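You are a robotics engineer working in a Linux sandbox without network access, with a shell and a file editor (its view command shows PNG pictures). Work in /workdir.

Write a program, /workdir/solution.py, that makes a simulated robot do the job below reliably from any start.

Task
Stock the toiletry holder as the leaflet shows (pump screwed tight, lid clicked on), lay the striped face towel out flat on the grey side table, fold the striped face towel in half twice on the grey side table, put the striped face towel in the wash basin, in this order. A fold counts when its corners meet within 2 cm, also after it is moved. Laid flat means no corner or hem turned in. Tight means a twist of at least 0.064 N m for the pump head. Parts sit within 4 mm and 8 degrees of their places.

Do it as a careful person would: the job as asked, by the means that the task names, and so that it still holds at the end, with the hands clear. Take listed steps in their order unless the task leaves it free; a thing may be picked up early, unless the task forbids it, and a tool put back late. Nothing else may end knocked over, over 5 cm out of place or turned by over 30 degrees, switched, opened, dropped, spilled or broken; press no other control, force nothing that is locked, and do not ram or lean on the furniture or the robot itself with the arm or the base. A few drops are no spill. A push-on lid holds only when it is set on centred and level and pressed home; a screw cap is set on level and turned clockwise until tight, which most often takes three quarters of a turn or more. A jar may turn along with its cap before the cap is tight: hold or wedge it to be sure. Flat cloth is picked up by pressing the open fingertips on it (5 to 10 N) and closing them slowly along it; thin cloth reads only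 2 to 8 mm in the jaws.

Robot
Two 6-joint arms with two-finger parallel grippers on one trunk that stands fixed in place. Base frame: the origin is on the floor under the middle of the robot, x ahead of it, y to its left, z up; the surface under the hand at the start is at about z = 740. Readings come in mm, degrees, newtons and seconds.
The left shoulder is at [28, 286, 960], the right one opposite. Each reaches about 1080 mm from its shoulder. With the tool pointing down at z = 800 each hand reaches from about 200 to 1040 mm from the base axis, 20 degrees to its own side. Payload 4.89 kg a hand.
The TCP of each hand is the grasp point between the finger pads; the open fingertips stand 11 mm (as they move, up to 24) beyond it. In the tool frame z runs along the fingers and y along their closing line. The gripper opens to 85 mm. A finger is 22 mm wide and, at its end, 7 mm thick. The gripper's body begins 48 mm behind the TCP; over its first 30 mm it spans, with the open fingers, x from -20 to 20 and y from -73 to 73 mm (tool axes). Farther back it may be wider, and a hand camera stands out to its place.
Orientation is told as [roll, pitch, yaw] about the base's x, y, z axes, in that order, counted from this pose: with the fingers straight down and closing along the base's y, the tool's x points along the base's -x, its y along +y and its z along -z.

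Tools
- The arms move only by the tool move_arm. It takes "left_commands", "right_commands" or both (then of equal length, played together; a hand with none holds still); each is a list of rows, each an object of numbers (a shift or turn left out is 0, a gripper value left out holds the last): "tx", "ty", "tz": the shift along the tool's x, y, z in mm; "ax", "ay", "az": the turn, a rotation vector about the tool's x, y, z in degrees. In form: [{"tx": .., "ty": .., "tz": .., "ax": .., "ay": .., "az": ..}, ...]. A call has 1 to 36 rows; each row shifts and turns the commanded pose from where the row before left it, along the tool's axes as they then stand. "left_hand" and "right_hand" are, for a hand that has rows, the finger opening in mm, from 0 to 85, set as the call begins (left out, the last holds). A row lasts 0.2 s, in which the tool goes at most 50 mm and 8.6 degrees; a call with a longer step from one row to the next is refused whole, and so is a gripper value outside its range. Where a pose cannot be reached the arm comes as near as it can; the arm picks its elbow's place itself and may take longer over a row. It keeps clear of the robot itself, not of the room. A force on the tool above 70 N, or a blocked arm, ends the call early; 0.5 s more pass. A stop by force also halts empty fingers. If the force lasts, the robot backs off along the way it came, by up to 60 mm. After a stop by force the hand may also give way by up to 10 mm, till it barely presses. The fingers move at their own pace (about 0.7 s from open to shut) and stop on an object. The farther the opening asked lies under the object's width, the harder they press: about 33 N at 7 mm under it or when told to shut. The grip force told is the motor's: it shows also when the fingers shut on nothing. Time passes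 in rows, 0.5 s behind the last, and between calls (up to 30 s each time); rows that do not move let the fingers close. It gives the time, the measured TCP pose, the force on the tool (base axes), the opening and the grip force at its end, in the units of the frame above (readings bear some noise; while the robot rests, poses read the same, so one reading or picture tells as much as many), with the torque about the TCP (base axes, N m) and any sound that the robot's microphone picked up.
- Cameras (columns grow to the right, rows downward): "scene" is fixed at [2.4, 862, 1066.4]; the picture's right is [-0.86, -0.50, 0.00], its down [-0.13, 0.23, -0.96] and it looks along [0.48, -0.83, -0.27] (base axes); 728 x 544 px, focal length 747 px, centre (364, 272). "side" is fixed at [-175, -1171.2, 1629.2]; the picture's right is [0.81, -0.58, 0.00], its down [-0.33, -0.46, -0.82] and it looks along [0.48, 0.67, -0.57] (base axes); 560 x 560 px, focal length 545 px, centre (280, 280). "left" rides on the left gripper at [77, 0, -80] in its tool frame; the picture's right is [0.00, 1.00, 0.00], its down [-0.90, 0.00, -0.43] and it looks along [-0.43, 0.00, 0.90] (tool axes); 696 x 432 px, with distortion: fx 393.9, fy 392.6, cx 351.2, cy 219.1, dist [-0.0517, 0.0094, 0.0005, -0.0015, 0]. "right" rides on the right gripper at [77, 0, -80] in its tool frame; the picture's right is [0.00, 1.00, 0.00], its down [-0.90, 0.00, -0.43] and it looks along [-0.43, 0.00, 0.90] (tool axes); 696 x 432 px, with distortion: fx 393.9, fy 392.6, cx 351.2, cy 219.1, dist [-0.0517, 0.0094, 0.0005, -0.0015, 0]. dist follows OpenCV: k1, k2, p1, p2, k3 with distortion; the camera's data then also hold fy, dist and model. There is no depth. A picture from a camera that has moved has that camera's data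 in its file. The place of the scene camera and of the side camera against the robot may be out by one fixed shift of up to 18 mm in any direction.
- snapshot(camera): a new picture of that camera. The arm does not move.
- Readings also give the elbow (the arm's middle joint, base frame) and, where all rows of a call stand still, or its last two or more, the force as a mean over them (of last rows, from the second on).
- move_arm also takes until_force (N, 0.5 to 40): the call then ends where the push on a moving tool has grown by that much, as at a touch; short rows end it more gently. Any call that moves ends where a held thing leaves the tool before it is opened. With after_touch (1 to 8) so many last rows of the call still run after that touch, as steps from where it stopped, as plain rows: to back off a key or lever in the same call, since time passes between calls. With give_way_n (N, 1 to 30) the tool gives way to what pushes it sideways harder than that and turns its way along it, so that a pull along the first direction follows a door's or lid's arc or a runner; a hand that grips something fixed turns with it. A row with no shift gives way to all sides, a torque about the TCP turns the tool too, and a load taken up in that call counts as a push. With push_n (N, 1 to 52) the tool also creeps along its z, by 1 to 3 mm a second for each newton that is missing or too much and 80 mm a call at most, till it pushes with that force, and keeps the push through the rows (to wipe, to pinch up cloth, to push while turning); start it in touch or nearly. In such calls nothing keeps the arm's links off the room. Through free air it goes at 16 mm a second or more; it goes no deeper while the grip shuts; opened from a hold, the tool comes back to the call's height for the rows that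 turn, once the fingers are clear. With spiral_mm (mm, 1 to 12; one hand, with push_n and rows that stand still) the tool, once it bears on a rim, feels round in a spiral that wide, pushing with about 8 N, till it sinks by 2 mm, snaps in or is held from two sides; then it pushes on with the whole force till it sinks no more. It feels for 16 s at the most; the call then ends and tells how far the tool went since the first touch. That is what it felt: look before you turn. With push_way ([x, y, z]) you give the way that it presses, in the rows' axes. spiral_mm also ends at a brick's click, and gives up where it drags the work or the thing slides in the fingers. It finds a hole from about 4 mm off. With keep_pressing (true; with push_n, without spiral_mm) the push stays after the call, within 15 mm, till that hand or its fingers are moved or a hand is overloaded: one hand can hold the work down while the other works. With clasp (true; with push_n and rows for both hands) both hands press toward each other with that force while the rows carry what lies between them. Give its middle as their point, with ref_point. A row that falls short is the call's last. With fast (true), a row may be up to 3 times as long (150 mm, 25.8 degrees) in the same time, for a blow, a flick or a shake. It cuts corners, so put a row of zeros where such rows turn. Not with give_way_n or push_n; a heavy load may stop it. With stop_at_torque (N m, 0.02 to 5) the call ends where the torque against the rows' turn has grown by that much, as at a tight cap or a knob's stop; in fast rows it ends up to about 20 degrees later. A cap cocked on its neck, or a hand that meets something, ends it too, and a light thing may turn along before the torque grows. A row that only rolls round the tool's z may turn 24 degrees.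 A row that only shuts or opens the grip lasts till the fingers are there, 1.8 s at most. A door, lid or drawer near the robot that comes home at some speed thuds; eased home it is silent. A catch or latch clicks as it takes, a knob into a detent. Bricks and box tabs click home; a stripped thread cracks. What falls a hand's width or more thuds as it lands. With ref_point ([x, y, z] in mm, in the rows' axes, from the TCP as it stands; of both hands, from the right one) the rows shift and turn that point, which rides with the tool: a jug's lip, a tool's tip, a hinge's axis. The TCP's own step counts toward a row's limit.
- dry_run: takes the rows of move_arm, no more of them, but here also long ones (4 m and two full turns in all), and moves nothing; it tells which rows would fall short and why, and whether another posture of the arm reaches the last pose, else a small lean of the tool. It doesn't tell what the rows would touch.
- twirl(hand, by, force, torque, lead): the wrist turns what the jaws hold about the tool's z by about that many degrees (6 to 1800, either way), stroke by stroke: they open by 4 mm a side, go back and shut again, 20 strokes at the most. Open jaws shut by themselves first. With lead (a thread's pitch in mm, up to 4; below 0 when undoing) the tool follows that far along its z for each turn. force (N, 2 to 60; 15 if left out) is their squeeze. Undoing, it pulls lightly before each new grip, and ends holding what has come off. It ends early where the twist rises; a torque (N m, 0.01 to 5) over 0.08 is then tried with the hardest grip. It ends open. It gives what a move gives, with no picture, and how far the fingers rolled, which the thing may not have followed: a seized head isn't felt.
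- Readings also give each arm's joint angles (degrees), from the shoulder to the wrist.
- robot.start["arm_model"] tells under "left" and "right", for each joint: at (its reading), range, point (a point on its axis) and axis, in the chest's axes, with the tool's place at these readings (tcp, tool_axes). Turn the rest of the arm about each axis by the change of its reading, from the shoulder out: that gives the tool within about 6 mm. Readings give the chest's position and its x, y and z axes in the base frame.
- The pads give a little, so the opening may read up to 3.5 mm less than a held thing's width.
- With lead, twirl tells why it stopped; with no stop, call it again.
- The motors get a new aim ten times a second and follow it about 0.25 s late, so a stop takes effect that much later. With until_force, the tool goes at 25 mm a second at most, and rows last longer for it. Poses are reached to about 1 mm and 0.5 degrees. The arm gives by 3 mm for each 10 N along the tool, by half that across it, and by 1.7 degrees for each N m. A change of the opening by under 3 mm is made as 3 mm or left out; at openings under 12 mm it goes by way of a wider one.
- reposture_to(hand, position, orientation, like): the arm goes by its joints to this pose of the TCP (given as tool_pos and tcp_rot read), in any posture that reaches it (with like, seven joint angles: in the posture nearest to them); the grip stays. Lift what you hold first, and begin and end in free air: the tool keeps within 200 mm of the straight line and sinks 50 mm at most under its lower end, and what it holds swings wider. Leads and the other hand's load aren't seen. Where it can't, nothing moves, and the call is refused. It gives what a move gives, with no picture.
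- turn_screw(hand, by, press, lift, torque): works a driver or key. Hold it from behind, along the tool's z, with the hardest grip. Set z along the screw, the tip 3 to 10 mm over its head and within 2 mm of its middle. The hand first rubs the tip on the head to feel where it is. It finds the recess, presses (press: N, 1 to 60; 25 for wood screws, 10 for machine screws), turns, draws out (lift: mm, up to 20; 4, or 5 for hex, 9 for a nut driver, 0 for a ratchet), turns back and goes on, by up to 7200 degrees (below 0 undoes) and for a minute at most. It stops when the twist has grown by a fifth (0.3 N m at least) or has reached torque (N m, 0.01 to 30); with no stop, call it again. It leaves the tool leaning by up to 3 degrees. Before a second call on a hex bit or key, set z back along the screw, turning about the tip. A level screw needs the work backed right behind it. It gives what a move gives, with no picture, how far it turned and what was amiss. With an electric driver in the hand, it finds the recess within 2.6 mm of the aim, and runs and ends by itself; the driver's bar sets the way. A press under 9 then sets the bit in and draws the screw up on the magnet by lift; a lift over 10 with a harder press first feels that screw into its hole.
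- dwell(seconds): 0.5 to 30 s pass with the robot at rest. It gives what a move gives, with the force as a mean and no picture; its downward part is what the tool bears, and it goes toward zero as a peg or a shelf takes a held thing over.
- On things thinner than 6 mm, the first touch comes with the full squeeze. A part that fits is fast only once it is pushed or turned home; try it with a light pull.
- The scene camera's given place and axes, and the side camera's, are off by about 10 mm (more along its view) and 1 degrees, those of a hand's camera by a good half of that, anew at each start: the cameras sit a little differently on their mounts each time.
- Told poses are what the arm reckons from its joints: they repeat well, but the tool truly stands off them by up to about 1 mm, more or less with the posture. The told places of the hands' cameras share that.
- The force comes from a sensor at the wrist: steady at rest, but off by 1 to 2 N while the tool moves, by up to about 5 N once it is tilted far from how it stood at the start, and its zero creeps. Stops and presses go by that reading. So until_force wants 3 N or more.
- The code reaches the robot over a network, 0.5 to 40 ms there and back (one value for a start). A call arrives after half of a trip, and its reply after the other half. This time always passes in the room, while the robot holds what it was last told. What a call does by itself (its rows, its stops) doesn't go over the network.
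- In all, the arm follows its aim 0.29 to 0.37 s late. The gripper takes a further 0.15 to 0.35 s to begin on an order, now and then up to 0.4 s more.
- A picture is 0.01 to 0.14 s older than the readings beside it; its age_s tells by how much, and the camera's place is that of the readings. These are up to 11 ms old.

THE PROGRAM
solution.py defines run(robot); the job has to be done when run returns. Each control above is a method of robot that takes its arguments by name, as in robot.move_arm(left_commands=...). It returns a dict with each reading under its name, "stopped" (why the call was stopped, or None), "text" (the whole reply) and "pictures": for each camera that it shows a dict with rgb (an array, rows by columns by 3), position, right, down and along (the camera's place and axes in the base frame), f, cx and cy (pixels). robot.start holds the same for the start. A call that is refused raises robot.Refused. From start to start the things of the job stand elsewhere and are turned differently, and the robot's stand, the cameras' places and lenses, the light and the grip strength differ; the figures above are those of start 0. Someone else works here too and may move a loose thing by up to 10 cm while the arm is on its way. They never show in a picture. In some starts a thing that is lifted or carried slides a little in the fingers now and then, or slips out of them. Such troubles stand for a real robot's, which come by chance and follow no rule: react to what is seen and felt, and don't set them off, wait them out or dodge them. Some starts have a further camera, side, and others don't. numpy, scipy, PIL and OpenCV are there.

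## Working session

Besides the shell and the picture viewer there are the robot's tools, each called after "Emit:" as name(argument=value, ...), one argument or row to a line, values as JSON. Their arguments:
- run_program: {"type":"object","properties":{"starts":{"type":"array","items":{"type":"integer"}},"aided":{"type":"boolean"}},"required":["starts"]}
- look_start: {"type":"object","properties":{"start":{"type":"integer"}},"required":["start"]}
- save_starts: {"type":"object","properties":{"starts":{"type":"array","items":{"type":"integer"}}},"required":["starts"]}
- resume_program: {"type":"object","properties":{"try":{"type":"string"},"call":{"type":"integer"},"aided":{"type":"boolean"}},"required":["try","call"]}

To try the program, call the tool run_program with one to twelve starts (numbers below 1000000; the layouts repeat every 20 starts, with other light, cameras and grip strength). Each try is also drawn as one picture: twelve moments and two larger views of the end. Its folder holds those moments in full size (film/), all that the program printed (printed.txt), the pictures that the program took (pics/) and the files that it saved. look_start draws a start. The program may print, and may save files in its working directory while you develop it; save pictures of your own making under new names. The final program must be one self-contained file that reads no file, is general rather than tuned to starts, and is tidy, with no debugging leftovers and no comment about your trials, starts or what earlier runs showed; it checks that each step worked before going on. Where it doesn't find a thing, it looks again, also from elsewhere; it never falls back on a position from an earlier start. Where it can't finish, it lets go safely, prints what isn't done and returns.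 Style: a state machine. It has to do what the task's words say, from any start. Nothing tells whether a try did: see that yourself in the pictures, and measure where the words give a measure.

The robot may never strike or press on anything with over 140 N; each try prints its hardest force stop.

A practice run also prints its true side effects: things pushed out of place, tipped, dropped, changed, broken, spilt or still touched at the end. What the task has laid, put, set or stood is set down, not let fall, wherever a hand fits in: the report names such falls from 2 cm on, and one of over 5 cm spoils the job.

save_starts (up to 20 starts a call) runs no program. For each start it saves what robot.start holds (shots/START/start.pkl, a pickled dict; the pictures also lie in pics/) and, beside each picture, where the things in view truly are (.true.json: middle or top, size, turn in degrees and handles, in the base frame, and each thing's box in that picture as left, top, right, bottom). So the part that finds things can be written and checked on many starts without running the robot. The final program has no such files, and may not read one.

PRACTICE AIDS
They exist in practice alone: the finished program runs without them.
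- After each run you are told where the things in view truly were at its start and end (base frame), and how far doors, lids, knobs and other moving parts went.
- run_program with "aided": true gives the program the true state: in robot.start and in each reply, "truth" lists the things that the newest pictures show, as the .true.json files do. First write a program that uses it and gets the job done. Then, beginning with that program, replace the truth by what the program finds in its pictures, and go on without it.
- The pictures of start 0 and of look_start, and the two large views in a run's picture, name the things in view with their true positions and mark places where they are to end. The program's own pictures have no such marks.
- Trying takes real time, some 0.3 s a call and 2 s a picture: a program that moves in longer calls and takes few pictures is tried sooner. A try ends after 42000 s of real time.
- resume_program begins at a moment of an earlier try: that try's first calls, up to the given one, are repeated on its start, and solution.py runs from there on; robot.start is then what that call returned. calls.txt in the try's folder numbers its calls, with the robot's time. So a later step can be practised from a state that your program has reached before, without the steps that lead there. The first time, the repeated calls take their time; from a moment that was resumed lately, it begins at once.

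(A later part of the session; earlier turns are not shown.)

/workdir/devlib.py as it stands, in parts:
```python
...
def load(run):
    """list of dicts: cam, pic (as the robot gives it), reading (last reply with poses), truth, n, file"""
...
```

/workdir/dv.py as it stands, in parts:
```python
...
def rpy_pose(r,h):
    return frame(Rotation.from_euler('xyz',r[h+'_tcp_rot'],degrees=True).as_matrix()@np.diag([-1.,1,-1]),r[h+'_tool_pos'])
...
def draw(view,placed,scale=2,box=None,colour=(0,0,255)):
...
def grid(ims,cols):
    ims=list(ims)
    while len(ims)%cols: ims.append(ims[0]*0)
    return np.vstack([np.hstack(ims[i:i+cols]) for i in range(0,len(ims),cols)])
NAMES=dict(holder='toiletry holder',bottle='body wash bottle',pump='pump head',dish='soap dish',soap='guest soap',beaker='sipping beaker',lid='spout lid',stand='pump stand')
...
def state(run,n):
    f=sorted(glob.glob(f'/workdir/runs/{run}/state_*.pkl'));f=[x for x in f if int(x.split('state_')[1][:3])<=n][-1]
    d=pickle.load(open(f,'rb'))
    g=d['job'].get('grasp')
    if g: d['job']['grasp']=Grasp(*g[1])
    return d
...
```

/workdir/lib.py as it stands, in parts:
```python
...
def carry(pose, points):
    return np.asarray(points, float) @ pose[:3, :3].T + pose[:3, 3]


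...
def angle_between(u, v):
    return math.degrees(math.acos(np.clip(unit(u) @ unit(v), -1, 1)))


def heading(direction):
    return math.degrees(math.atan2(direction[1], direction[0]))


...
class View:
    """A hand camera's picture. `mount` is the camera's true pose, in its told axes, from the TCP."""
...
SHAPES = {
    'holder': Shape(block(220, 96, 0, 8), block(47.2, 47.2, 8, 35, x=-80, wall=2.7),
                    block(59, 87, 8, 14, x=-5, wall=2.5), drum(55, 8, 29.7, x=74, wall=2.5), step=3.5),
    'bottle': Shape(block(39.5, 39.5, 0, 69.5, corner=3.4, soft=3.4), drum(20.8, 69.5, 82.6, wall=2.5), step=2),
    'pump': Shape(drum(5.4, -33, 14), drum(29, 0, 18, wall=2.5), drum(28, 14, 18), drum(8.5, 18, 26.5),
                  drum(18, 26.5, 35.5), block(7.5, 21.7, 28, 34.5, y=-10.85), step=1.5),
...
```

```bash
cd /workdir; cat prog/70_towel.py
```

```text
# ---------------------------------------------------------------------------------------------
# The states that deal with the towel
# ---------------------------------------------------------------------------------------------

SIDES = {'left': 1, 'right': -1}
TOWEL_STEPS = ('laid out flat', 'folded once', 'folded twice', 'put in the basin')
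MOST_LAYS = 18
P = dict(stroke=0, spoil=0)

# A pinch: the opening of the fingers, how far inside the hem their middle is, how far they lean, how
# hard they press, and the least that the jaws read with all layers in them.
Pinch = collections.namedtuple('Pinch', 'opening inset tilt force least')
CORNER_PINCH, ATHWART_PINCH = Pinch(40, 10, 9, 7, 1), Pinch(40, 14, 0, 7, 1)
STACK_PINCH, MIDDLE_PINCH = Pinch(60, 20, 12, 10, 7.5), Pinch(50, 0, 0, 10, 1)

# A fold: its pinch, the height of its arc, the fingers' height and lean where they let go, how far
# beyond them the hem then lands, and the level of the cloth.
Fold = collections.namedtuple('Fold', 'pinch rise height tilt flop level')
LONG_FOLD = Fold(Pinch(44, 14, 0, 7, 1), 95, 16, 0, 36, CLOTH_TOP)
SHORT_FOLD = Fold(Pinch(50, 16, 6, 7, 5.5), 145, 28, 20, 34, FOLDED_TOP)


def pinch_pose(point, inward, yaw, pinch):
    """The tool's pose with the outer fingertip on the table beside the hem, and the inner one over the cloth."""
    tip = point + pinch.inset * inward
    tip[2] = TABLE_TOP + (pinch.opening / 2 + 7) * math.sin(math.radians(pinch.tilt))
    return turn(-pinch.tilt * across(inward), tip) @ backed(tool_pose(tip, yaw), finger_reach(pinch.opening))


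def tip_pose(point, height, yaw, opening=4.0, lean=np.zeros(3)):
    """The tool's pose with its fingertips at a height over a point of the table."""
    tip = vec(point[0], point[1], TABLE_TOP + height)
    return turn(across(lean), tip) @ backed(tool_pose(tip, yaw), finger_reach(opening))


def arc(start, end, yaw, fold):
    """The poses that carry a pinched hem over the cloth and down."""
    way = (end - start) * (1, 1, 0)
    return [tip_pose(start + part * way, lift * fold.rise + part * fold.height, yaw, lean=fold.tilt * part * unit(way))
            for part, lift in ((0.07, 0.37), (0.25, 0.82), (0.5, 0.93), (0.78, 0.42), (0.93, 0.13), (1, 0))]


def packet_way(place, outward):
    """The poses that draw the folded towel, hanging by its corners, down on a place; the corners point `outward`."""
    way = ((-150, 300), (-150, 250), (-135, 220), (-95, 185), (5, 72), (55, 24), (100, 14))
    return [tip_pose(place + run * outward, height + place[2] - TABLE_TOP, heading(outward) - 90, 10) for run, height in way]


def hands_apart(left, right):
    return Bodies([(hand_shape(45), left)]).gaps(carry(right, hand_points(45))).min() >= 20


class Job(Stocking):
    """The whole job: after the stocking come the states for the towel."""

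    def __init__(self, robot):
        super().__init__(robot)
        self.spot = self.basin_home = self.basin_away = self.towel = self.failed = None
        self.tried, self.bunched = [], []
        self.lays = self.towel_steps = 0

    def move_both(self, ways, **options):
        stopped = self.hands.follow(ways, **options)
        if stopped:
            raise Setback(f'a hand was stopped: {stopped}')

    def towel_view(self, hand):
        return self.without_leaflet(self.hands.snapshot(hand))

    def without_leaflet(self, view):
        """Blanks out the leaflet, whose drawings have the towel's colour."""
        face = [(0, y, z) for y in np.linspace(-222, 222, 9) for z in np.linspace(0, 310, 9)]
        view.blank(carry(self.scene.poses['leaflet'], face))
        return view

    def outline(self, views, height=CLOTH_TOP):
        middle = self.scene.table[:2, 3]
        return Outline(views, (middle - TABLE_SIZE / 2 + 8, middle + TABLE_SIZE / 2 - 8), height)

    def look_down(self, centre, distance):
        """A picture from each hand that can get over its side of a place."""
        goals = {}
        for hand, side in SIDES.items():
            self.rise(hand, 900)
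            poses = (viewpoint(centre + side * 130 * Y, distance, 0, pitch) for pitch in (20, 10, 0))
            goals[hand] = next((pose for pose in poses if self.hands.arms[hand].strain(pose) < 2), PARKED[hand])
        self.fly(**goals)
        return [self.towel_view(hand) for hand in HANDS if goals[hand] is not PARKED[hand]]

    def see_towel(self, centre, distance=430, level=CLOTH_TOP):
        """The towel's outline; if a part of it is not in sight, the hands look from other places too."""
        views = []
        for aside in (-20, -70, 60):
            views += self.look_down(centre + aside * X, distance)
            towel = self.outline(views, level)
            if towel.whole:
                break
            centre, distance = towel.middle if towel.area > 2000 else self.spot - 150 * Y, distance + 40
        if towel.area < 8000:
            raise Setback('the towel was not found')
        note('  towel', towel.whole, towel.area, towel.corners()[:, :2].round(1).tolist(), round(towel.unevenness(), 1), np.round(towel.size()))
        return towel

    def see_basin(self):
        """The basin's pose; if it is not where it was, the right hand looks from other places too."""
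        scene, views = self.scene, []
        self.rise()
        self.fly(left=PARKED['left'])
        self.rise('right')
        places = [(carry(scene.table, (x, y, 0)), stances) for x, y, stances in
                  ((-110, -220, ((-70, 10), (0, -10), (0, 35), (70, 10))), (-110, -330, [(0, 15)]), (60, -330, [(0, 15)]))]
        if 'basin' in scene.poses:
            places.insert(0, (place_of(scene.poses['basin']), [(0, 15), (-50, 10)]))
        for centre, stances in places:
            views += self.look_round(centre, 400, stances, 'right')
            if 'basin' not in scene.poses:
                if len(stances) > 1:
                    continue
                self.hands.calibrate('right', views)
            basin, share = find_basin(views, scene.table)
            note('  basin', basin is not None and (place_of(basin), heading(basin[:3, 0])), share)
            if share > 0.22:
                scene.poses['basin'] = basin
                return basin
        raise Setback('the basin was not found')

    def slide_basin(self, y):
        """Pushes the basin by its right wall with two fingers, which also set it straight."""
        hands, basin = self.hands, self.scene.poses['basin']
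        away = y < basin[1, 3]
        start = carry(basin, (0, -105 + (45 if away else -36), 0))
        end = vec(basin[0, 3], y - 105 + (14 if away else -11), 0)
        ways = [[tip_pose(start, 150, yaw, 85), tip_pose(start, 32, yaw, 85), tip_pose(end, 32, yaw, 85)] for yaw in (-90, 90)]
        over, down, pushed = min(ways, key=lambda way: sum(map(hands.arms['right'].strain, way)))
        self.fly(right=over)
        self.move(raised(down, 35), hand='right')
        if hands.go(down, hand='right', step=5, until_force=6):
            raise Setback('the fingers met the rim of the basin')
        stopped = hands.go(pushed, hand='right', step=10, until_force=20)
        note('  pushed', stopped, hands.force('right'))
        self.move(shift((6 if away else -6) * Y) @ hands.pose('right'), raised(hands.pose('right'), 120), hand='right')
        self.scene.poses['basin'] = shift((basin[0, 3], y, TABLE_TOP))

    def map_towel(self):
        """Chooses the place for the towel, between the board and the basin, and how far the basin must give way."""
        scene, basin = self.scene, self.see_basin()
        near = scene.table[0, 3] - TABLE_SIZE[0] / 2
        x = near + np.clip(scene.poses['leaflet'][0, 3] - near - TOWEL_WIDTH - 68, 25, 105) + TOWEL_WIDTH / 2
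        rims = np.vstack([carry(scene.board, ring(160, 120, 0, 10)[0]), carry(scene.poses['holder'], ring(110, 48, 0, 10)[0])])
        rims = np.vstack([rims, *(carry(scene.poses[name], SHAPES[name].shell(0, 50)) for name in SEATS if name in scene.poses)])
        left = rims[np.abs(rims[:, 0] - x) < TOWEL_WIDTH / 2 + 50, 1].min() - 30
        wanted = left - TOWEL_LENGTH - 80 - 105
        self.basin_home = basin[1, 3]
        self.basin_away = min(max(wanted, scene.table[1, 3] - TABLE_SIZE[1] / 2 + 45), self.basin_home)
        self.spot = vec(x, left - TOWEL_LENGTH / 2 + np.clip(self.basin_away - wanted - 12, -12, 24) / 2, TABLE_TOP)
        note('  room', self.spot, wanted - basin[1, 3], self.basin_away - basin[1, 3])
        return 'make_room'

    def make_room(self):
        """Pushes the basin aside until the towel can lie flat."""
        if self.see_basin()[1, 3] < self.basin_away + 10:
            return 'spread'
        self.slide_basin(self.basin_away)
        return 'make_room'

    def return_basin(self):
        """Pushes the basin back until it is in its own place."""
        if self.see_basin()[1, 3] > self.basin_home - 25:
            return 'stow'
        self.slide_basin(self.basin_home)
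        return 'return_basin'

    def clearance(self, hand, tool, opening):
        """How far a hand that pinches there stays from the things; negative if it cannot get there."""
        arm = self.hands.arms[hand]
        if max(arm.strain(raised(tool, height)) for height in (0, 130)) == math.inf or arm.solve(tool)[-1] < -110:
            return -1.0
        points = np.vstack([hand_points(width) for width in range(opening, 0, -14)])
        return Bodies(self.scene.things()).gaps(carry(tool, points)).min()

    def pinch(self, tools, marks, pinch, level=CLOTH_TOP):
        """Presses the open fingertips on the cloth and closes them.

        On the way down each hand checks that its mark, a tip of the outline, is still in its place.
        """
        hands = self.hands
        self.tried += marks.values()
        idle = {hand: PARKED[hand] for hand in HANDS if hand not in tools}
        self.fly(pinch.opening, **idle, **{hand: raised(tool, 130) for hand, tool in tools.items()})
        for hand, mark in marks.items():
            offsets = [(tip.place - mark) * (1, 1, 0) for tip in self.outline([self.towel_view(hand)], level).tips()]
            offset = min(offsets, key=norm, default=100 * X)
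            note('  hover', hand, offset[:2].round(1))
            if norm(offset) > 22:
                raise Setback('the towel is not where it was')
            tools[hand] = shift(offset) @ tools[hand]
        self.move_both({hand: [raised(tool, 45 if marks else 100)] for hand, tool in tools.items()})
        landing = dict(tools)
        while landing and hands.follow({hand: [raised(tool, 3)] for hand, tool in landing.items()}, step=5, until_force=4):
            del landing[max(landing, key=lambda hand: hands.force(hand)[2])]
        hands.send({hand: [STILL] * 3 for hand in tools}, push_n=pinch.force)
        note('  pressed', [(hands.force(hand)[2], (place_of(hands.pose(hand)) - place_of(tool)).round(1).tolist()) for hand, tool in tools.items()])
        hands.send({hand: [STILL] for hand in tools}, 0, push_n=pinch.force)
        note('  pinched', [(hands.width(hand), (place_of(hands.pose(hand)) - place_of(tool)).round(1).tolist()) for hand, tool in tools.items()])
        if min(map(hands.width, tools)) < pinch.least:
            self.let_go(tools, pinch.opening - 10)
            raise Setback('the fingers did not catch the cloth')

    def let_go(self, names, opening):
        hands = self.hands
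        note('  let go', [(hands.width(hand), place_of(hands.pose(hand)).tolist(), hands.force(hand).tolist()) for hand in names])
        hands.send({hand: [STILL] for hand in names}, opening)
        hands.follow({hand: [raised(hands.pose(hand), 70)] for hand in names}, step=14)

    def tries_at(self, point):
        return sum(int(norm((place - point)[:2]) < 20) for place in self.tried)

    def tip_pinch(self, hand, tip):
        """The kind of pinch for a tip of the outline and the tool's pose, or None if there is no room for it.

        The fingers close toward the tip; after two misses they close athwart.
        """
        side, tries = SIDES[hand], self.tries_at(tip.place) % 3
        pinch = CORNER_PINCH._replace(inset=CORNER_PINCH.inset + 3 * tries)
        ways = [(ATHWART_PINCH, 0, 90)] * (tries == 2) + [(pinch, twist, twist) for twist in (0, 15, -15, 30, -30, 45, -45)]
        for half_turn, (pinch, twist, closing) in itertools.product((0, 180), ways):
            inward = carry(turn(twist * Z), tip.inward)
            point = tip.place + 17 * (tip.inward - (tip.inward @ inward) * inward)
            yaw = side * (heading(tip.inward) + closing + 90) % 180
            yaw -= math.copysign(half_turn, yaw - 60)
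            tool = pinch_pose(point, inward, side * yaw, pinch)
            if abs(yaw - 60) < 121 and self.clearance(hand, tool, pinch.opening) > 4:
                return pinch, tool
        return None

    def choose_tips(self, towel):
        """The tips that are most likely the ends of a hem, best a long one, or else one tip; and how to pinch them."""
        tips = towel.tips()
        note('  tips', [(*tip.place[:2].round().tolist(), round(heading(tip.inward)), tip.plain) for tip in tips])
        doubt = 100 if self.lays or self.tried else 25

        def cost(choice):
            first, second = (list(choice.values())[end] for end in (0, -1))
            line = second.place - first.place
            excess = norm(line) - TOWEL_LENGTH
            facing = max(angle_between(first.inward, line), angle_between(second.inward, -line)) < 22
            opposite = first.plain and second.plain and facing and excess > -90
            doubts = sum(doubt * (not tip.plain) + 20 * self.tries_at(tip.place) for tip in choice.values())
            return max(2 * excess - 20, -0.5 * excess, 0) + doubts + 120 * opposite + 0.015 * (first.place + second.place)[0]

        choices = [{hand: tip} for hand in HANDS for tip in tips if SIDES[hand] * (tip.place - self.spot)[1] > -60]
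        if self.lays % 4 < 3 or towel.area > 0.7 * TOWEL_LENGTH * TOWEL_WIDTH:
            choices += [dict(zip(HANDS, pair)) for pair in itertools.permutations(tips, 2)
                        if norm(pair[0].place - pair[1].place) > 140 and angle_between(pair[0].place - pair[1].place, Y) < 90]
        for choice in sorted(choices, key=cost):
            pinches = {hand: self.tip_pinch(hand, tip) for hand, tip in choice.items()}
            if all(pinches.values()) and (len(pinches) == 1 or hands_apart(*(tool for _, tool in pinches.values()))):
                return choice, pinches
        return {}, {}

    def spread(self):
        """Looks whether the towel lies flat; if not, takes it up by its corners."""
        self.towel = towel = self.see_towel(self.spot)
        self.towel_steps = int(towel.whole and towel.unevenness() < 10 + np.clip(self.lays - 3, 0, 3))
        if self.towel_steps:
            return 'fold_long'
        if self.lays >= MOST_LAYS:
            return 'stuck'
        tips, pinches = self.choose_tips(towel)
        if not tips or self.in_basin(towel.middle):
            return 'fetch'
        self.bunched = [hand for hand, (pinch, _) in pinches.items() if pinch is ATHWART_PINCH]
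        tools = {hand: tool for hand, (_, tool) in pinches.items()}
        note('  chosen', {hand: (*tip.place[:2].round().tolist(), round(heading(tools[hand][:3, 1]) - 90)) for hand, tip in tips.items()}, self.bunched)
        self.pinch(tools, {hand: tip.place for hand, tip in tips.items()}, CORNER_PINCH)
        self.tried = []
        self.lays += 1
        return 'lay' if len(tools) == 2 else 'trail'

    def lay(self):
        """Lifts the towel by two corners, draws it taut and lays it down toward the robot."""
        hands = self.hands

        def pair_at(x, half, height):
            return {hand: tip_pose(self.spot + (x + 80 * (hand in self.bunched and x < 0), side * half, 0), height, 60 * side,
                                   lean=min(310 - height, 0) / 3.5 * X) for hand, side in SIDES.items()}

        def span():
            return place_of(hands.pose('left')) - place_of(hands.pose('right'))

        far, near, widest = TOWEL_WIDTH / 2, -TOWEL_WIDTH / 2, TOWEL_LENGTH / 2
        half = np.clip(norm(span()) / 2 - 12, 110, widest)
        starts, goals = {hand: raised(hands.pose(hand), 100) for hand in HANDS}, pair_at(far + 45, half, 285)
        middle = np.mean([place_of(pose) for pose in (*starts.values(), *goals.values())], 0)
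        halfway = {hand: frame((start @ turn(turn_between(start, goals[hand]) / 2))[:3, :3],
                               middle + SIDES[hand] * half * unit(unit(span()) + Y)) for hand, start in starts.items()}
        if hands.follow({hand: [starts[hand], halfway[hand], goals[hand]] for hand in HANDS}, step=35):
            return 'trail'
        for _ in range(3):
            slack = hands.force('right')[1] - hands.force('left')[1] < 2.5 and norm(span()) < 2 * widest
            if slack and len(hands.holders()) == 2:
                hands.follow({hand: [pose] for hand, pose in pair_at(far + 45, widest + 3, 285).items()}, step=3, until_force=3)
                note('  stretched', round(norm(span())), hands.force('left'), hands.force('right'))
        note('  taut', round(norm(span())), hands.force('left'), hands.force('right'), hands.width('left'), hands.width('right'))
        if len(hands.holders()) < 2:
            return 'trail'
        turning = max(near + 50, 400 - self.spot[0])
        way = [(far + 45, 285), (far + 15, 265), (far - 30, 210), (turning + 40, 210), (turning, 310), (far + 45, 300),
               (far + 45, 285), (far + 15, 270), (far - 30, 240)]
        if norm(span()) < 320:  # by a short hem it is too long for the room, and gets a pleat
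            way = [(x, height + TOWEL_LENGTH - TOWEL_WIDTH) for x, height in way] + [(far - 110, 295), (far - 40, 225)]
        way = [pair_at(x, norm(span()) / 2 - 3, height) for x, height in way + [(near + 60, 50), (near + 25, 19), (near + 5, 7)]]
        if hands.follow({hand: [poses[hand] for poses in way] for hand in HANDS}, step=30) and hands.pose()[2, 3] > 820:
            return 'trail'
        if P['stroke']:
            hands.send({hand: [STILL] for hand in HANDS}, 24)
            report(self, 'opened')
            out = 36 if P['stroke'] == 1 else 24
            hands.follow({hand: [raised(way[-1][hand], -0.5) @ shift(side * out * Y)] for hand, side in SIDES.items()}, step=9)
            if P['stroke'] == 2:
                hands.send({hand: [STILL] * 3 for hand in HANDS}, push_n=5)
        self.let_go(HANDS, 24)
        return 'spread'

    def trail(self):
        """Lets the towel hang from one hand, and draws it out on the table so that its corners show."""
        hands = self.hands
        for hand in hands.holders()[:1]:
            side, other = SIDES[hand], HANDS[hand == 'left']
            hands.grip(60, other)
            self.rise(other, 1050)
            self.fly(**{other: PARKED[other]})
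            start, end = self.spot + (70, -side * 130, 0), self.spot + (-100, side * 195, 0)
            way = [(0, 460, 35), (0.1, 410, 30)] * int(hands.pose(hand)[2, 3] < 820) + [(0.9, 45, 0), (1, 7, 0)]
            way = [tip_pose(start + part * (end - start), height, 60 * side, lean=lean * unit(end - start))
                   for part, height, lean in way]
            note('  trail', [round(hands.arms[hand].strain(pose), 1) for pose in way])
            self.rise(hand, 860)
            self.move(*(pose for pose in way if hands.arms[hand].strain(pose) < math.inf), hand=hand, step=35)
            self.let_go([hand], 24)
        return 'spread'

    def in_basin(self, points, margin=0.0):
        return bool(np.all(np.abs(carry(inverse(self.scene.poses['basin']), points)[..., :2]) < vec(160, 105) + margin))

    def fetch(self):
        """Takes the towel by its middle, from wherever no corner can be pinched, and brings it to its place."""
        self.lays += 1
        hand = 'left' if self.towel.middle[1] > self.spot[1] + 100 else 'right'
        tools = [pinch_pose(self.towel.core, X, yaw, MIDDLE_PINCH) for yaw in (90, -90, 45, -45, 0)]
        tool = max(tools, key=lambda tool: min(self.clearance(hand, raised(tool, 8), MIDDLE_PINCH.opening), 3.5))
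        self.pinch({hand: tool}, {}, MIDDLE_PINCH)
        self.rise(hand, 1080)
        self.lay_packet(packet_way(self.spot + (-55, 60, 0), Y), hand)
        return 'make_room'

    def fold_over(self, ends, fold):
        """Carries each hand's point of the hem over to its mate.

        `ends` gives for each hand: its point and the mate, the corners next to them, and the hand's yaw.
        """
        hands, pinch = self.hands, fold.pinch
        ways = {hand: unit(end - start) for hand, (start, end, *_) in ends.items()}
        tools = {hand: pinch_pose(start, ways[hand], yaw, pinch) for hand, (start, *_, yaw) in ends.items()}
        note('  clear', [round(self.clearance(hand, tool, pinch.opening)) for hand, tool in tools.items()])
        self.pinch(tools, {hand: end[2] for hand, end in ends.items()}, pinch, fold.level)
        starts = {hand: place_of(hands.pose(hand)) for hand in ends}
        goals = {hand: end - (fold.flop + 0.38 * pinch.opening) * ways[hand] for hand, (_, end, *_) in ends.items()}
        self.move_both({hand: arc(starts[hand], goals[hand], ends[hand][-1], fold)[:4] for hand in ends}, step=30)
        for hand, (_, end, _, mate, _) in ends.items():
            points = self.outline([self.towel_view(hand)], fold.level).points - mate
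            ahead, aside = points @ ways[hand], points @ unit(end - mate - (end - mate) @ ways[hand] * ways[hand])
            hem = ahead[(np.abs(ahead) < 45) & (aside > 18) & (aside < 60)]
            note('  mate', hand, mate[:2], len(hem), len(hem) and (np.median(hem) * ways[hand])[:2])
            if len(hem) > 20:
                goals[hand] = end + (np.median(hem) - (end - mate) @ ways[hand] - fold.flop) * ways[hand]
        self.move_both({hand: arc(starts[hand], goals[hand], ends[hand][-1], fold)[4:] for hand in ends}, step=15)
        self.let_go(ends, pinch.opening - 20)

    def fold_long(self):
        """Lays the far hem on the near one, a little to the left, as the second fold draws the inner layer back."""
        near_left, near_right, far_right, far_left = self.towel.corners()
        hem = unit(far_left + near_left - far_right - near_right)
        middle = (near_left + near_right) / 2 + 10 * hem
        half = norm(far_left - far_right) / 2 - 16
        ends = {}
        for hand, far, near in (('left', far_left, near_left), ('right', far_right, near_right)):
            side = SIDES[hand]
            start, end = far - 16 * side * hem, middle + side * half * unit(near_left - near_right)
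            ends[hand] = start, end, far, near, heading(hem) - 90 + 90 * side
        self.fold_over(ends, LONG_FOLD)
        return 'fold_short'

    def fold_short(self):
        """Checks the first fold, and lays the right end on the left one."""
        towel = self.see_towel(self.spot - 68 * X, 350, FOLDED_TOP)
        if not towel.measures(FOLDED_SIZE, 13):
            return 'make_room'
        self.towel_steps = 2
        near_left, near_right, far_right, far_left = towel.corners()
        start, end = near_right + 64 * unit(far_right - near_right), near_left + 66 * unit(far_left - near_left)
        yaw = heading(near_left - near_right) - 90
        poses = [pinch_pose(start, unit(end - start), yaw, SHORT_FOLD.pinch), *arc(start, end, yaw, SHORT_FOLD)]
        hand = min(HANDS, key=lambda hand: max(map(self.hands.arms[hand].strain, poses)) + (hand == 'left'))
        self.fold_over({hand: (start, end, near_right, near_left, yaw)}, SHORT_FOLD)
        return 'return_basin'

    def take_packet(self, towel):
        """Pinches the four corners of the folded towel, so that they stay together, and peels it off the table."""
        near_left, near_right, _, _ = towel.corners()
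        pinch = STACK_PINCH._replace(inset=STACK_PINCH.inset + 3 * min(self.tries_at(near_left), 2))
        for angle in (42, 49, 56, 63):
            inward = carry(turn(angle * Z), unit(near_right - near_left))
            yaw = heading(inward) + 90
            tool = pinch_pose(near_left, inward, yaw, pinch)
            note('  clear', angle, round(self.clearance('right', tool, pinch.opening)))
            if self.clearance('right', tool, pinch.opening) > 4:
                break
        self.pinch({'right': tool}, {'right': near_left}, pinch, PACKET_TOP)
        report(self, 'pinched')
        start = place_of(self.hands.pose('right'))
        way = [tip_pose(start + run * inward, height, yaw) for run, height in ((10, 63), (63, 165), (100, 240), (100, 300))]
        self.move(*way, hand='right', step=30)
        report(self, 'hanging')

    def lay_packet(self, way, hand='right'):
        self.move(*self.hands.arms[hand].sweep(self.hands.pose(hand), way[0], 4), hand=hand, step=30, rest=3)
        self.move(*way[1:], hand=hand, step=22)
        note('  let go', self.hands.width(hand), place_of(self.hands.pose(hand)), self.hands.force(hand))
        report(self, 'down')
        self.hands.grip(40, hand)
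        self.move(raised(way[-1], 120), hand=hand, step=12)

    def stow(self):
        """Checks the second fold, and lays the folded towel lengthwise in the basin."""
        towel = self.see_towel(self.spot + (-68, 100, 0), 350, PACKET_TOP)
        if self.in_basin(towel.middle):
            return 'finish'
        if not towel.measures(PACKET_SIZE, 13):
            return 'make_room'
        self.towel_steps = 3
        self.take_packet(towel)
        basin = self.scene.poses['basin']
        ways = [packet_way(carry(basin, (0, 0, 4)), carry(turn(angle * Z), basin[:3, 0])) for angle in (34, 214)]
        self.lay_packet(min(ways, key=lambda way: max(map(self.hands.arms['right'].strain, way))))
        return 'finish'

    def finish(self):
        """Checks that the towel lies in the basin, still folded."""
        views = []
        for distance, aside in ((380, -20), (430, -60), (430, 40)):
            centre = place_of(self.scene.poses['basin']) + aside * X
            views += map(self.without_leaflet, self.look_round(centre, distance, [(0, 20)], 'right'))
            self.towel = towel = self.outline(views, PACKET_TOP + 4)
            note('  final', towel.whole, np.round(towel.size()), towel.area, np.abs(carry(inverse(self.scene.poses['basin']), towel.points)[:, :2]).max(0))
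            if towel.measures(PACKET_SIZE, 22) and self.in_basin(towel.points, 10) and not P['spoil']:
                self.towel_steps = 4
                return 'done'
        P['spoil'] = 0
        self.towel_steps = 0
        return 'fetch' if towel.area > 8000 else 'make_room'

    def put_down(self):
        """Lowers whatever the hands hold until it rests, and lets it go."""
        hands, holders = self.hands, self.hands.holders()
        if holders:
            height = min(hands.pose(hand)[2, 3] for hand in holders) - TABLE_TOP - 35
            hands.follow({hand: [raised(hands.pose(hand), -max(height, 0))] for hand in holders}, step=5, until_force=4)
            self.let_go(holders, max(map(hands.width, holders)) + 22)

    def recover(self):
        """After a setback: frees the hands, and goes on with a state that begins with a look."""
        if hasattr(Stocking, self.failed):
            return self.put_back()
        self.put_down()
        return 'make_room' if self.failed in ('lay', 'trail', 'fetch', 'fold_long') else self.failed

    def restore_basin(self):
        if self.basin_home is not None:
            self.return_basin()

    def park(self):
        for hand in HANDS:
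            self.rise(hand)
        self.fly(**PARKED)

    def undone(self):
        scene = self.scene
        return ([f'the {name} is not in its place' for name in SEATS if name not in scene.seated] +
                [f'the {name} is not fastened' for name in SEATS if SEATS[name].travel and name not in scene.fastened] +
                [f'the towel is not {step}' for step in TOWEL_STEPS[self.towel_steps:]])
```

```bash
cd /workdir; ls runs/027_start43; head -40 runs/027_start43/notes.txt; cat runs/027_start43/printed.txt | head -20
```

```text
calls.txt
film
film.png
log.jsonl
notes.txt
pics
printed.txt
solution.py
state_000_map_table.pkl
state_018_recover.pkl
state_018_survey.pkl
state_018_take.pkl
state_026_recover.pkl
state_026_survey.pkl
state_026_take.pkl
state_034_recover.pkl
state_034_survey.pkl
state_034_take.pkl
state_042_recover.pkl
state_042_survey.pkl
state_042_take.pkl
state_050_recover.pkl
state_050_survey.pkl
state_050_take.pkl
state_058_recover.pkl
state_058_survey.pkl
state_058_take.pkl
state_066_recover.pkl
state_066_survey.pkl
state_066_take.pkl
state_074_recover.pkl
state_074_survey.pkl
state_074_take.pkl
state_082_recover.pkl
state_082_survey.pkl
state_082_take.pkl
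state_090_recover.pkl
state_090_survey.pkl
state_090_take.pkl
state_098_recover.pkl
state_098_survey.pkl
state_098_take.pkl
state_106_recover.pkl
state_106_survey.pkl
state_106_take.pkl
state_114_take.pkl
== map_table None 0 0.0
  find holder 0.58
  find beaker 0.59
  find soap 0.86
  find lid 0.67
  find dish 0.64
  find bottle 0.65
  find pump 0.55
mapped 8 []
== take bottle 18 19.6
!! there is no way to take the bottle
== recover bottle 18 19.6
== survey bottle 18 19.6
  track holder 0.64 0.73 [-0.1  0.1 -0.8]
  track lid 0.74 0.99 [-0.1  0.1 -0.2]
  track beaker 0.62 0.87 [-0.3  0.3 -0.6]
  track soap 0.95 0.91 [-0.8  0.2 -1.2]
  track dish 0.62 0.81 [-0.3 -0.5 -0.7]
  track pump 0.51 0.67 [-0.2  0.1 -0.9]
  track bottle 0.71 0.93 [ 8.  -2.  -0.2]
== take bottle 26 37.9
!! there is no way to take the bottle
== recover bottle 26 37.9
== survey bottle 26 37.9
  track holder 0.63 0.73 [-0.1  0.   0.2]
  track lid 0.75 0.99 [-0.   0.1 -0.2]
  track beaker 0.58 0.86 [-0.1 -0.1  0.1]
  track soap 0.95 0.9 [ 0.   0.1 -0.2]
  track dish 0.61 0.78 [-0.1 -0.1 -0. ]
  track pump 0.52 0.63 [-0.   0.1 -0. ]
  track bottle 0.71 0.93 [-0.4  1.8  1.3]
== take bottle 34 48.6
!! there is no way to take the bottle
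== recover bottle 34 48.6
== survey bottle 34 48.6
  track holder 0.62 0.71 [0.  0.1 0.1]
  track lid 0.73 0.98 [-0.2  0.1 -0.6]
  track beaker 0.56 0.87 [ 0.1 -0.   0.1]
  track soap 0.94 0.89 [-0.4 -0.1 -0.7]
  track dish 0.59 0.73 [-0.   0.  -0.2]
take: there is no way to take the bottle
take: there is no way to take the bottle
take: there is no way to take the bottle
take: there is no way to take the bottle
take: there is no way to take the bottle
take: there is no way to take the bottle
take: there is no way to take the bottle
take: there is no way to take the bottle
take: there is no way to take the bottle
take: there is no way to take the bottle
take: there is no way to take the bottle
take: there is no way to take the bottle
take: there is no way to take the bottle
Not done: the bottle is not in its place; the pump is not in its place; the dish is not in its place; the soap is not in its place; the beaker is not in its place; the lid is not in its place; the pump is not fastened; the lid is not fastened; the towel is not laid out flat; the towel is not folded once; the towel is not folded twice; the towel is not put in the basin.
```

```bash
cd /workdir; cat dv.py; cat truth.py; ls runs/027_start43/pics | head -20
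```

```text
from lib import *
import lib,devlib,json,time
np.set_printoptions(suppress=True,precision=2,linewidth=200)
def rpy_pose(r,h):
    return frame(Rotation.from_euler('xyz',r[h+'_tcp_rot'],degrees=True).as_matrix()@np.diag([-1.,1,-1]),r[h+'_tool_pos'])
def views_of(run,cam='left'):
    D=[d for d in devlib.load(run) if d['cam']==cam]
    T={}
    for d in D:
        for k,t in d['truth'].items(): T.setdefault(k,t)
    return [View(d['pic'],rpy_pose(d['reading'],cam),d['reading'][cam+'_grip_width']) for d in D],T
def draw(view,placed,scale=2,box=None,colour=(0,0,255)):
    im=cv2.resize(view.rgb[:,:,::-1],None,fx=scale,fy=scale,interpolation=cv2.INTER_CUBIC)
    B=Bodies(placed)
    for s,p in placed:
        pts=carry(p,s.outline(carry(inverse(p),view.eye))[0]);uv=view.project(pts)
        ok=(View.read(view.clear,uv)>0)&~B.hide(pts,view.eye)
        for u in (uv[ok]+.5)*scale-.5: cv2.circle(im,tuple(int(a) for a in (u*16).round()),12,colour,-1,cv2.LINE_AA,4)
    if box is not None:
        c=(view.project(np.array(box[0],float))*scale).astype(int);h=box[1]
        im=cv2.copyMakeBorder(im,3*h,3*h,3*h,3*h,0);c=np.clip(c,-h,None)+3*h;im=im[c[1]-h:c[1]+h,c[0]-h:c[0]+h]
        if im.shape[:2]!=(2*h,2*h): im=np.zeros((2*h,2*h,3),np.uint8)
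    return im
def grid(ims,cols):
    ims=list(ims)
    while len(ims)%cols: ims.append(ims[0]*0)
    return np.vstack([np.hstack(ims[i:i+cols]) for i in range(0,len(ims),cols)])
NAMES=dict(holder='toiletry holder',bottle='body wash bottle',pump='pump head',dish='soap dish',soap='guest soap',beaker='sipping beaker',lid='spout lid',stand='pump stand')
import pickle,glob
def state(run,n):
    f=sorted(glob.glob(f'/workdir/runs/{run}/state_*.pkl'));f=[x for x in f if int(x.split('state_')[1][:3])<=n][-1]
    d=pickle.load(open(f,'rb'))
    g=d['job'].get('grasp')
    if g: d['job']['grasp']=Grasp(*g[1])
    return d
def view_at(run,n,cam='left'):
    """first snapshot at or after call n"""
    D=[d for d in devlib.load(run) if d['cam']==cam and d['n']>=n][0];s=state(run,D['n'])
    v=View(D['pic'],rpy_pose(D['reading'],cam),D['reading'][cam+'_grip_width'],s['mounts'][cam]);v.truth=D['truth'];v.n=D['n']
    return v,s
import json,glob
def truth(i):
    d={}
    for f in sorted(glob.glob(f'/workdir/shots/{i}/pics/000_*.true.json')):
        for t in json.load(open(f))['things']:
            d.setdefault(t['name'],t)
    return d
000_left.json
000_left.png
000_right.json
000_right.png
000_scene.json
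000_scene.png
000_side.json
000_side.png
005_left.json
005_left.png
007_left.json
007_left.png
009_left.json
009_left.png
012_left.json
012_left.png
014_left.json
014_left.png
016_left.json
016_left.png
```

```bash
cd /workdir; export OMP_NUM_THREADS=1 OPENBLAS_NUM_THREADS=1; cat > t24.py <<'E'
from dv import *
import sys
run=sys.argv[1];n=int(sys.argv[2])
s=state(run,n)
P_=s['scene']['poses']
for k,p in P_.items(): print(k,carry(p,SHAPES[k].middle).round(1),'tilt',round(angle_between(p[:3,2],Z)),'head z',round(heading(p[:3,2])),'head x',round(heading(p[:3,0])))
T={}
for l in open(f'runs/{run}/log.jsonl'):
    d=json.loads(l)
    if d['n']>n: break
    for t in d['reply'].get('truth') or []: T[t['name']]=t
for k,v in NAMES.items():
    if v in T: print(k,{a:b for a,b in T[v].items() if a not in('name','box','handles')})
D=[d for d in devlib.load(run) if d['cam']=='left' and d['n']<=n][-4:]
ims=[]
for d in D:
    v=View(d['pic'],rpy_pose(d['reading'],'left'),d['reading']['left_grip_width'],s['mounts']['left'])
    ims.append(draw(v,[(SHAPES[k],p) for k,p in P_.items() if k not in('leaflet','basin')],2,(carry(P_[sys.argv[3]],SHAPES[sys.argv[3]].middle),280)))
cv2.imwrite('v/a.png',grid(ims,2))
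E
python t24.py 027_start43 34 bottle
```

```text
leaflet [843.3 -45.3 857.3] tilt 18 head z -4 head x -4
holder [656.7 203.5 760.5] tilt 5 head z -2 head x -93
beaker [623.5 372.4 780. ] tilt 0 head z -16 head x 173
soap [356.4 161.4 754.6] tilt 9 head z -94 head x -20
lid [355.  285.3 761. ] tilt 1 head z 19 head x -166
dish [512.4 210.  754.3] tilt 3 head z 66 head x 76
bottle [801.4 117.5 750.4] tilt 114 head z -80 head x 177
pump [520.7 304.1 757.5] tilt 90 head z 108 head x -162
stand [488.7 287.7 770.8] tilt 0 head z 28 head x -1
holder {'centre': [656.0, 205.0, 761.0], 'size': [220.0, 96.0, 35.0], 'yaw': -93.0, 'tilt': 5, 'foot_top_z': [740.0, 783.0]}
bottle {'centre': [496.0, 388.0, 787.0], 'size': [40.0, 40.0, 83.0], 'yaw': -75.0, 'tilt': 0, 'foot_top_z': [746.0, 829.0]}
pump {'centre': [520.0, 305.0, 758.0], 'size': [29.0, 36.0, 69.0], 'yaw': -162.0, 'tilt': 90, 'foot_top_z': [737.0, 780.0]}
dish {'centre': [512.0, 211.0, 755.0], 'size': [52.0, 80.0, 18.0], 'yaw': 76.0, 'tilt': 0, 'foot_top_z': [746.0, 764.0]}
soap {'centre': [357.0, 162.0, 757.0], 'size': [42.0, 68.0, 22.0], 'yaw': -19.0, 'tilt': 8, 'foot_top_z': [740.0, 773.0]}
beaker {'centre': [623.0, 374.0, 781.0], 'size': [47.0, 47.0, 70.0], 'yaw': -122.0, 'tilt': 0, 'foot_top_z': [746.0, 816.0]}
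lid {'centre': [354.0, 286.0, 761.0], 'size': [55.0, 55.0, 30.0], 'yaw': 141.0, 'tilt': 0, 'foot_top_z': [746.0, 776.0]}
stand {'centre': [488.0, 289.0, 771.0], 'size': [42.0, 41.0, 50.0], 'yaw': -91.0, 'tilt': 0, 'foot_top_z': [746.0, 796.0]}
```

View /workdir/v/a.png

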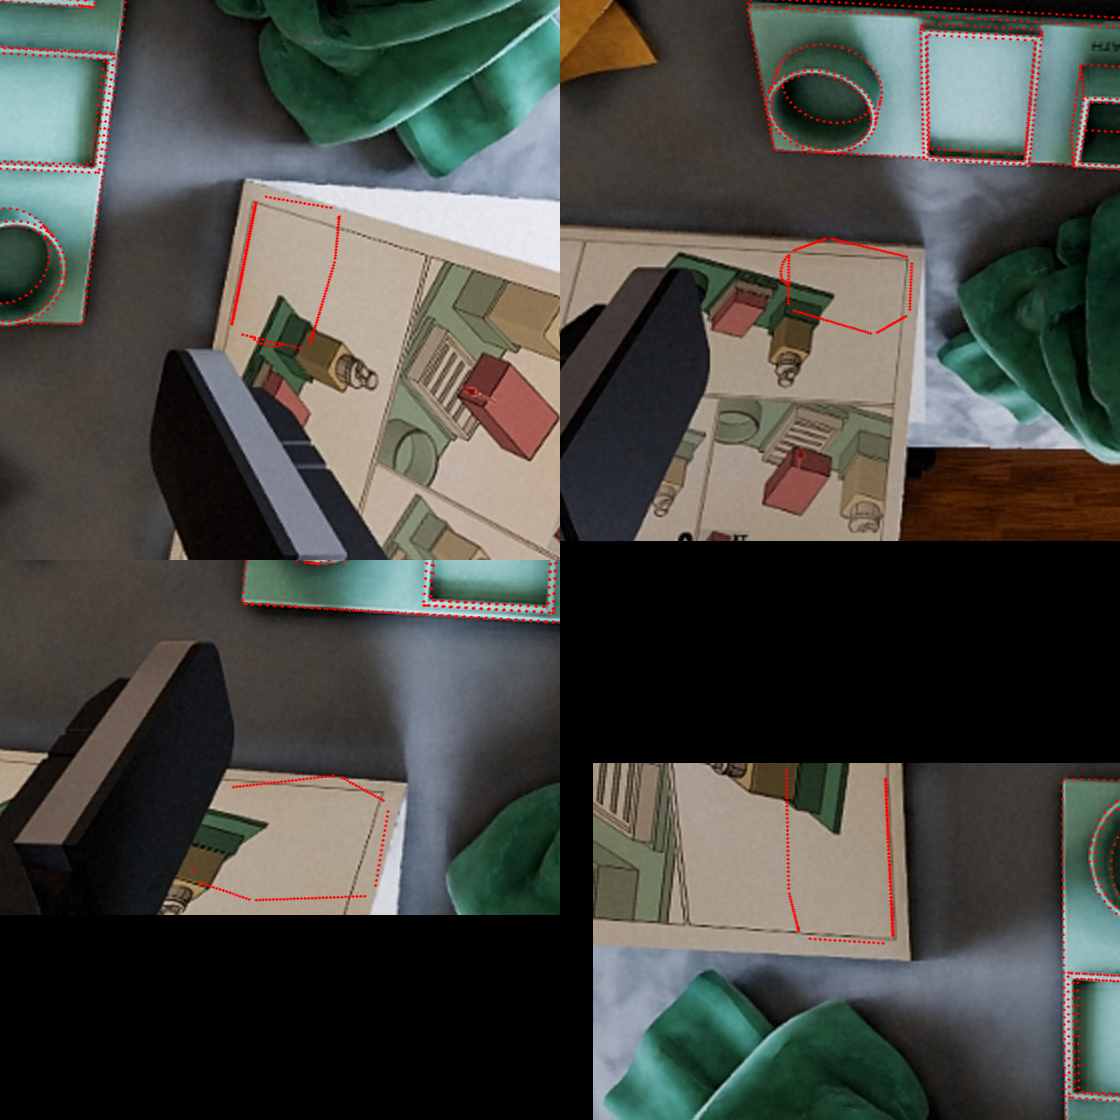

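```bash
cd /workdir; grep -n "" runs/027_start53/notes.txt | grep -v "track\|sits" | sed -n '45,120p' | cut -c1-220
```

```text
65:    step -86.4 0.22
66:    step -89.3 0.22
67:  stroke 696 True [-1.1  -0.34  3.98] [-0.9 -1.  -1.1] [-0.02  0.05  0.21]
68:== survey pump 105 192.9
75:== take dish 114 202.1
76:plan dish 1.0 True 80 85 3 0
77:  confirm dish 0.56 0.73 0.6 [-0.5  0.5 -0. ] [0.  0.  0.1]
78:  grip 79.9 21.9 [-0.1 -0.4  0.3] [ 0.45  0.54 -0.34]
79:== bring dish 120 211.5
80:  hold 0.51 79.9
81:    moved? 0.57 [-0.  -0.7 -0.1] [-0.1  0.3 -0.1]
82:  confirm holder 0.45 0.85 0.5 [-0.4 -0.3 -0. ] [-0.   0.   0.1]
83:== seat dish 123 215.3
84:  seat True 1.2 [0.4 0.5 0.3]
85:== survey dish 126 220.0
92:== take soap 135 231.2
93:plan soap 2.2 True 68 85 8 10
94:  confirm soap 0.88 0.86 0.5 [-0.4  0.3 -0. ] [ 0.  -0.  -0.1]
95:  grip 68.0 21.7 [-0.4 -0.1 -0.2] [ 0.07 -0.26  0.08]
96:== bring soap 141 242.7
97:  hold 0.71 68.0
98:  confirm holder 0.49 0.76 0.3 [-0.2 -0.2 -0. ] [-0.  0.  0.]
99:== seat soap 144 247.0
100:  seat True 1.7 [-0.3 -0.4  0.3]
101:== survey soap 147 251.6
107:== take beaker 156 261.0
108:plan beaker 0.1 True 47 67 0 0
109:  confirm beaker 0.58 0.79 0.3 [-0.3  0.1 -0. ] [ 0.  -0.   0.3]
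110:  grip 46.9 21.7 [ 0.2  0.  -0.6] [ 0.19 -0.94 -0.05]
111:== bring beaker 162 270.0
112:  hold 0.64 46.9
113:  confirm holder 0.49 0.83 1.3 [-0.3  1.3 -0. ] [-0.  -0.   0.2]
114:== seat beaker 165 274.9
115:  seat True 0.5 [ 0.6 -1.3  0.1]
116:== survey beaker 168 281.1
122:== take lid 177 291.0
123:plan lid 1.8 True 55 75 1 0
124:  confirm lid 0.65 0.98 0.8 [-0.9  0.2  0. ] [ 0.  -0.   0.3]
125:  grip 52.5 12.3 [ 0.7 -0.5 -0.5] [ 0.15  0.19 -0.73]
126:== bring lid 183 307.9
127:  hold 0.7 54.1
128:  confirm holder 0.42 0.89 0.4 [-0.  -0.4 -0. ] [0.  0.  0.1]
129:== seat lid 186 312.0
130:  seat True 0.5 [ 0.5 -0.8  0.8]
131:== survey lid 189 316.9
138:  misfit lid [ 2.1  3.  -0.9] 3.1
139:== take lid 198 326.3
140:plan lid 1.2 True 55 75 0 3
141:  confirm lid 0.69 0.97 0.6 [-0.7 -0.   0. ] [ 0.  0. -0.]
142:  grip 53.5 16.8 [ 0.8 -0.4 -0.6] [-0.87 -0.11  0.31]
143:== bring lid 204 339.9
144:  hold 0.64 53.5
145:  confirm holder 0.34 0.89 0.8 [ 0.8 -0.3 -0. ] [ 0.  -0.  -0.3]
146:== seat lid 207 343.0
147:  seat True 5.2 [ 0.4  0.1 -1. ]
148:  spiral -1.5 [-0.21  2.18 -1.51] [-0.1  0.6 -0.6] time: 348.5
149:left_tool_pos: [555.7, 252.4, 839.6]
150:left_tcp_rot: [0.2, -2.4, -16.6]
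151:left_ft_force: [-0.1, 0.6, -0.6]
152:left_mean force: [0.54, -0.37, 5.14]
153:left_moment: [-0.02, 0.11, -0.02]
154:left_grip_widt
155:== survey lid 211 351.1
160:== press lid 220 360.5
161:  confirm lid 0.62 0.96 1.2 [-0.5 -1.2 -0. ] [-0.   0.  -0.3]
162:== survey lid 225 367.5
169:  misfit lid [ 0.5  3.8 -2.1] 3.0
170:== take lid 234 377.1
171:plan lid 1.2 True 55 75 1 2
172:  confirm lid 0.67 0.96 0.6 [-0.7 -0.1  0. ] [-0.   0.  -0.4]
173:  grip 54.8 21.8 [ 0.7  0.3 -0.3] [ 0.06  0.42 -1.03]
174:== bring lid 240 390.4
175:  hold 0.66 54.8
176:  confirm holder 0.41 0.91 0.8 [ 0.6 -0.6 -0. ] [ 0.   0.  -0.1]
177:== seat lid 243 393.5
178:  seat True -1.5 [ 1.3  0.5 -0.3]
```

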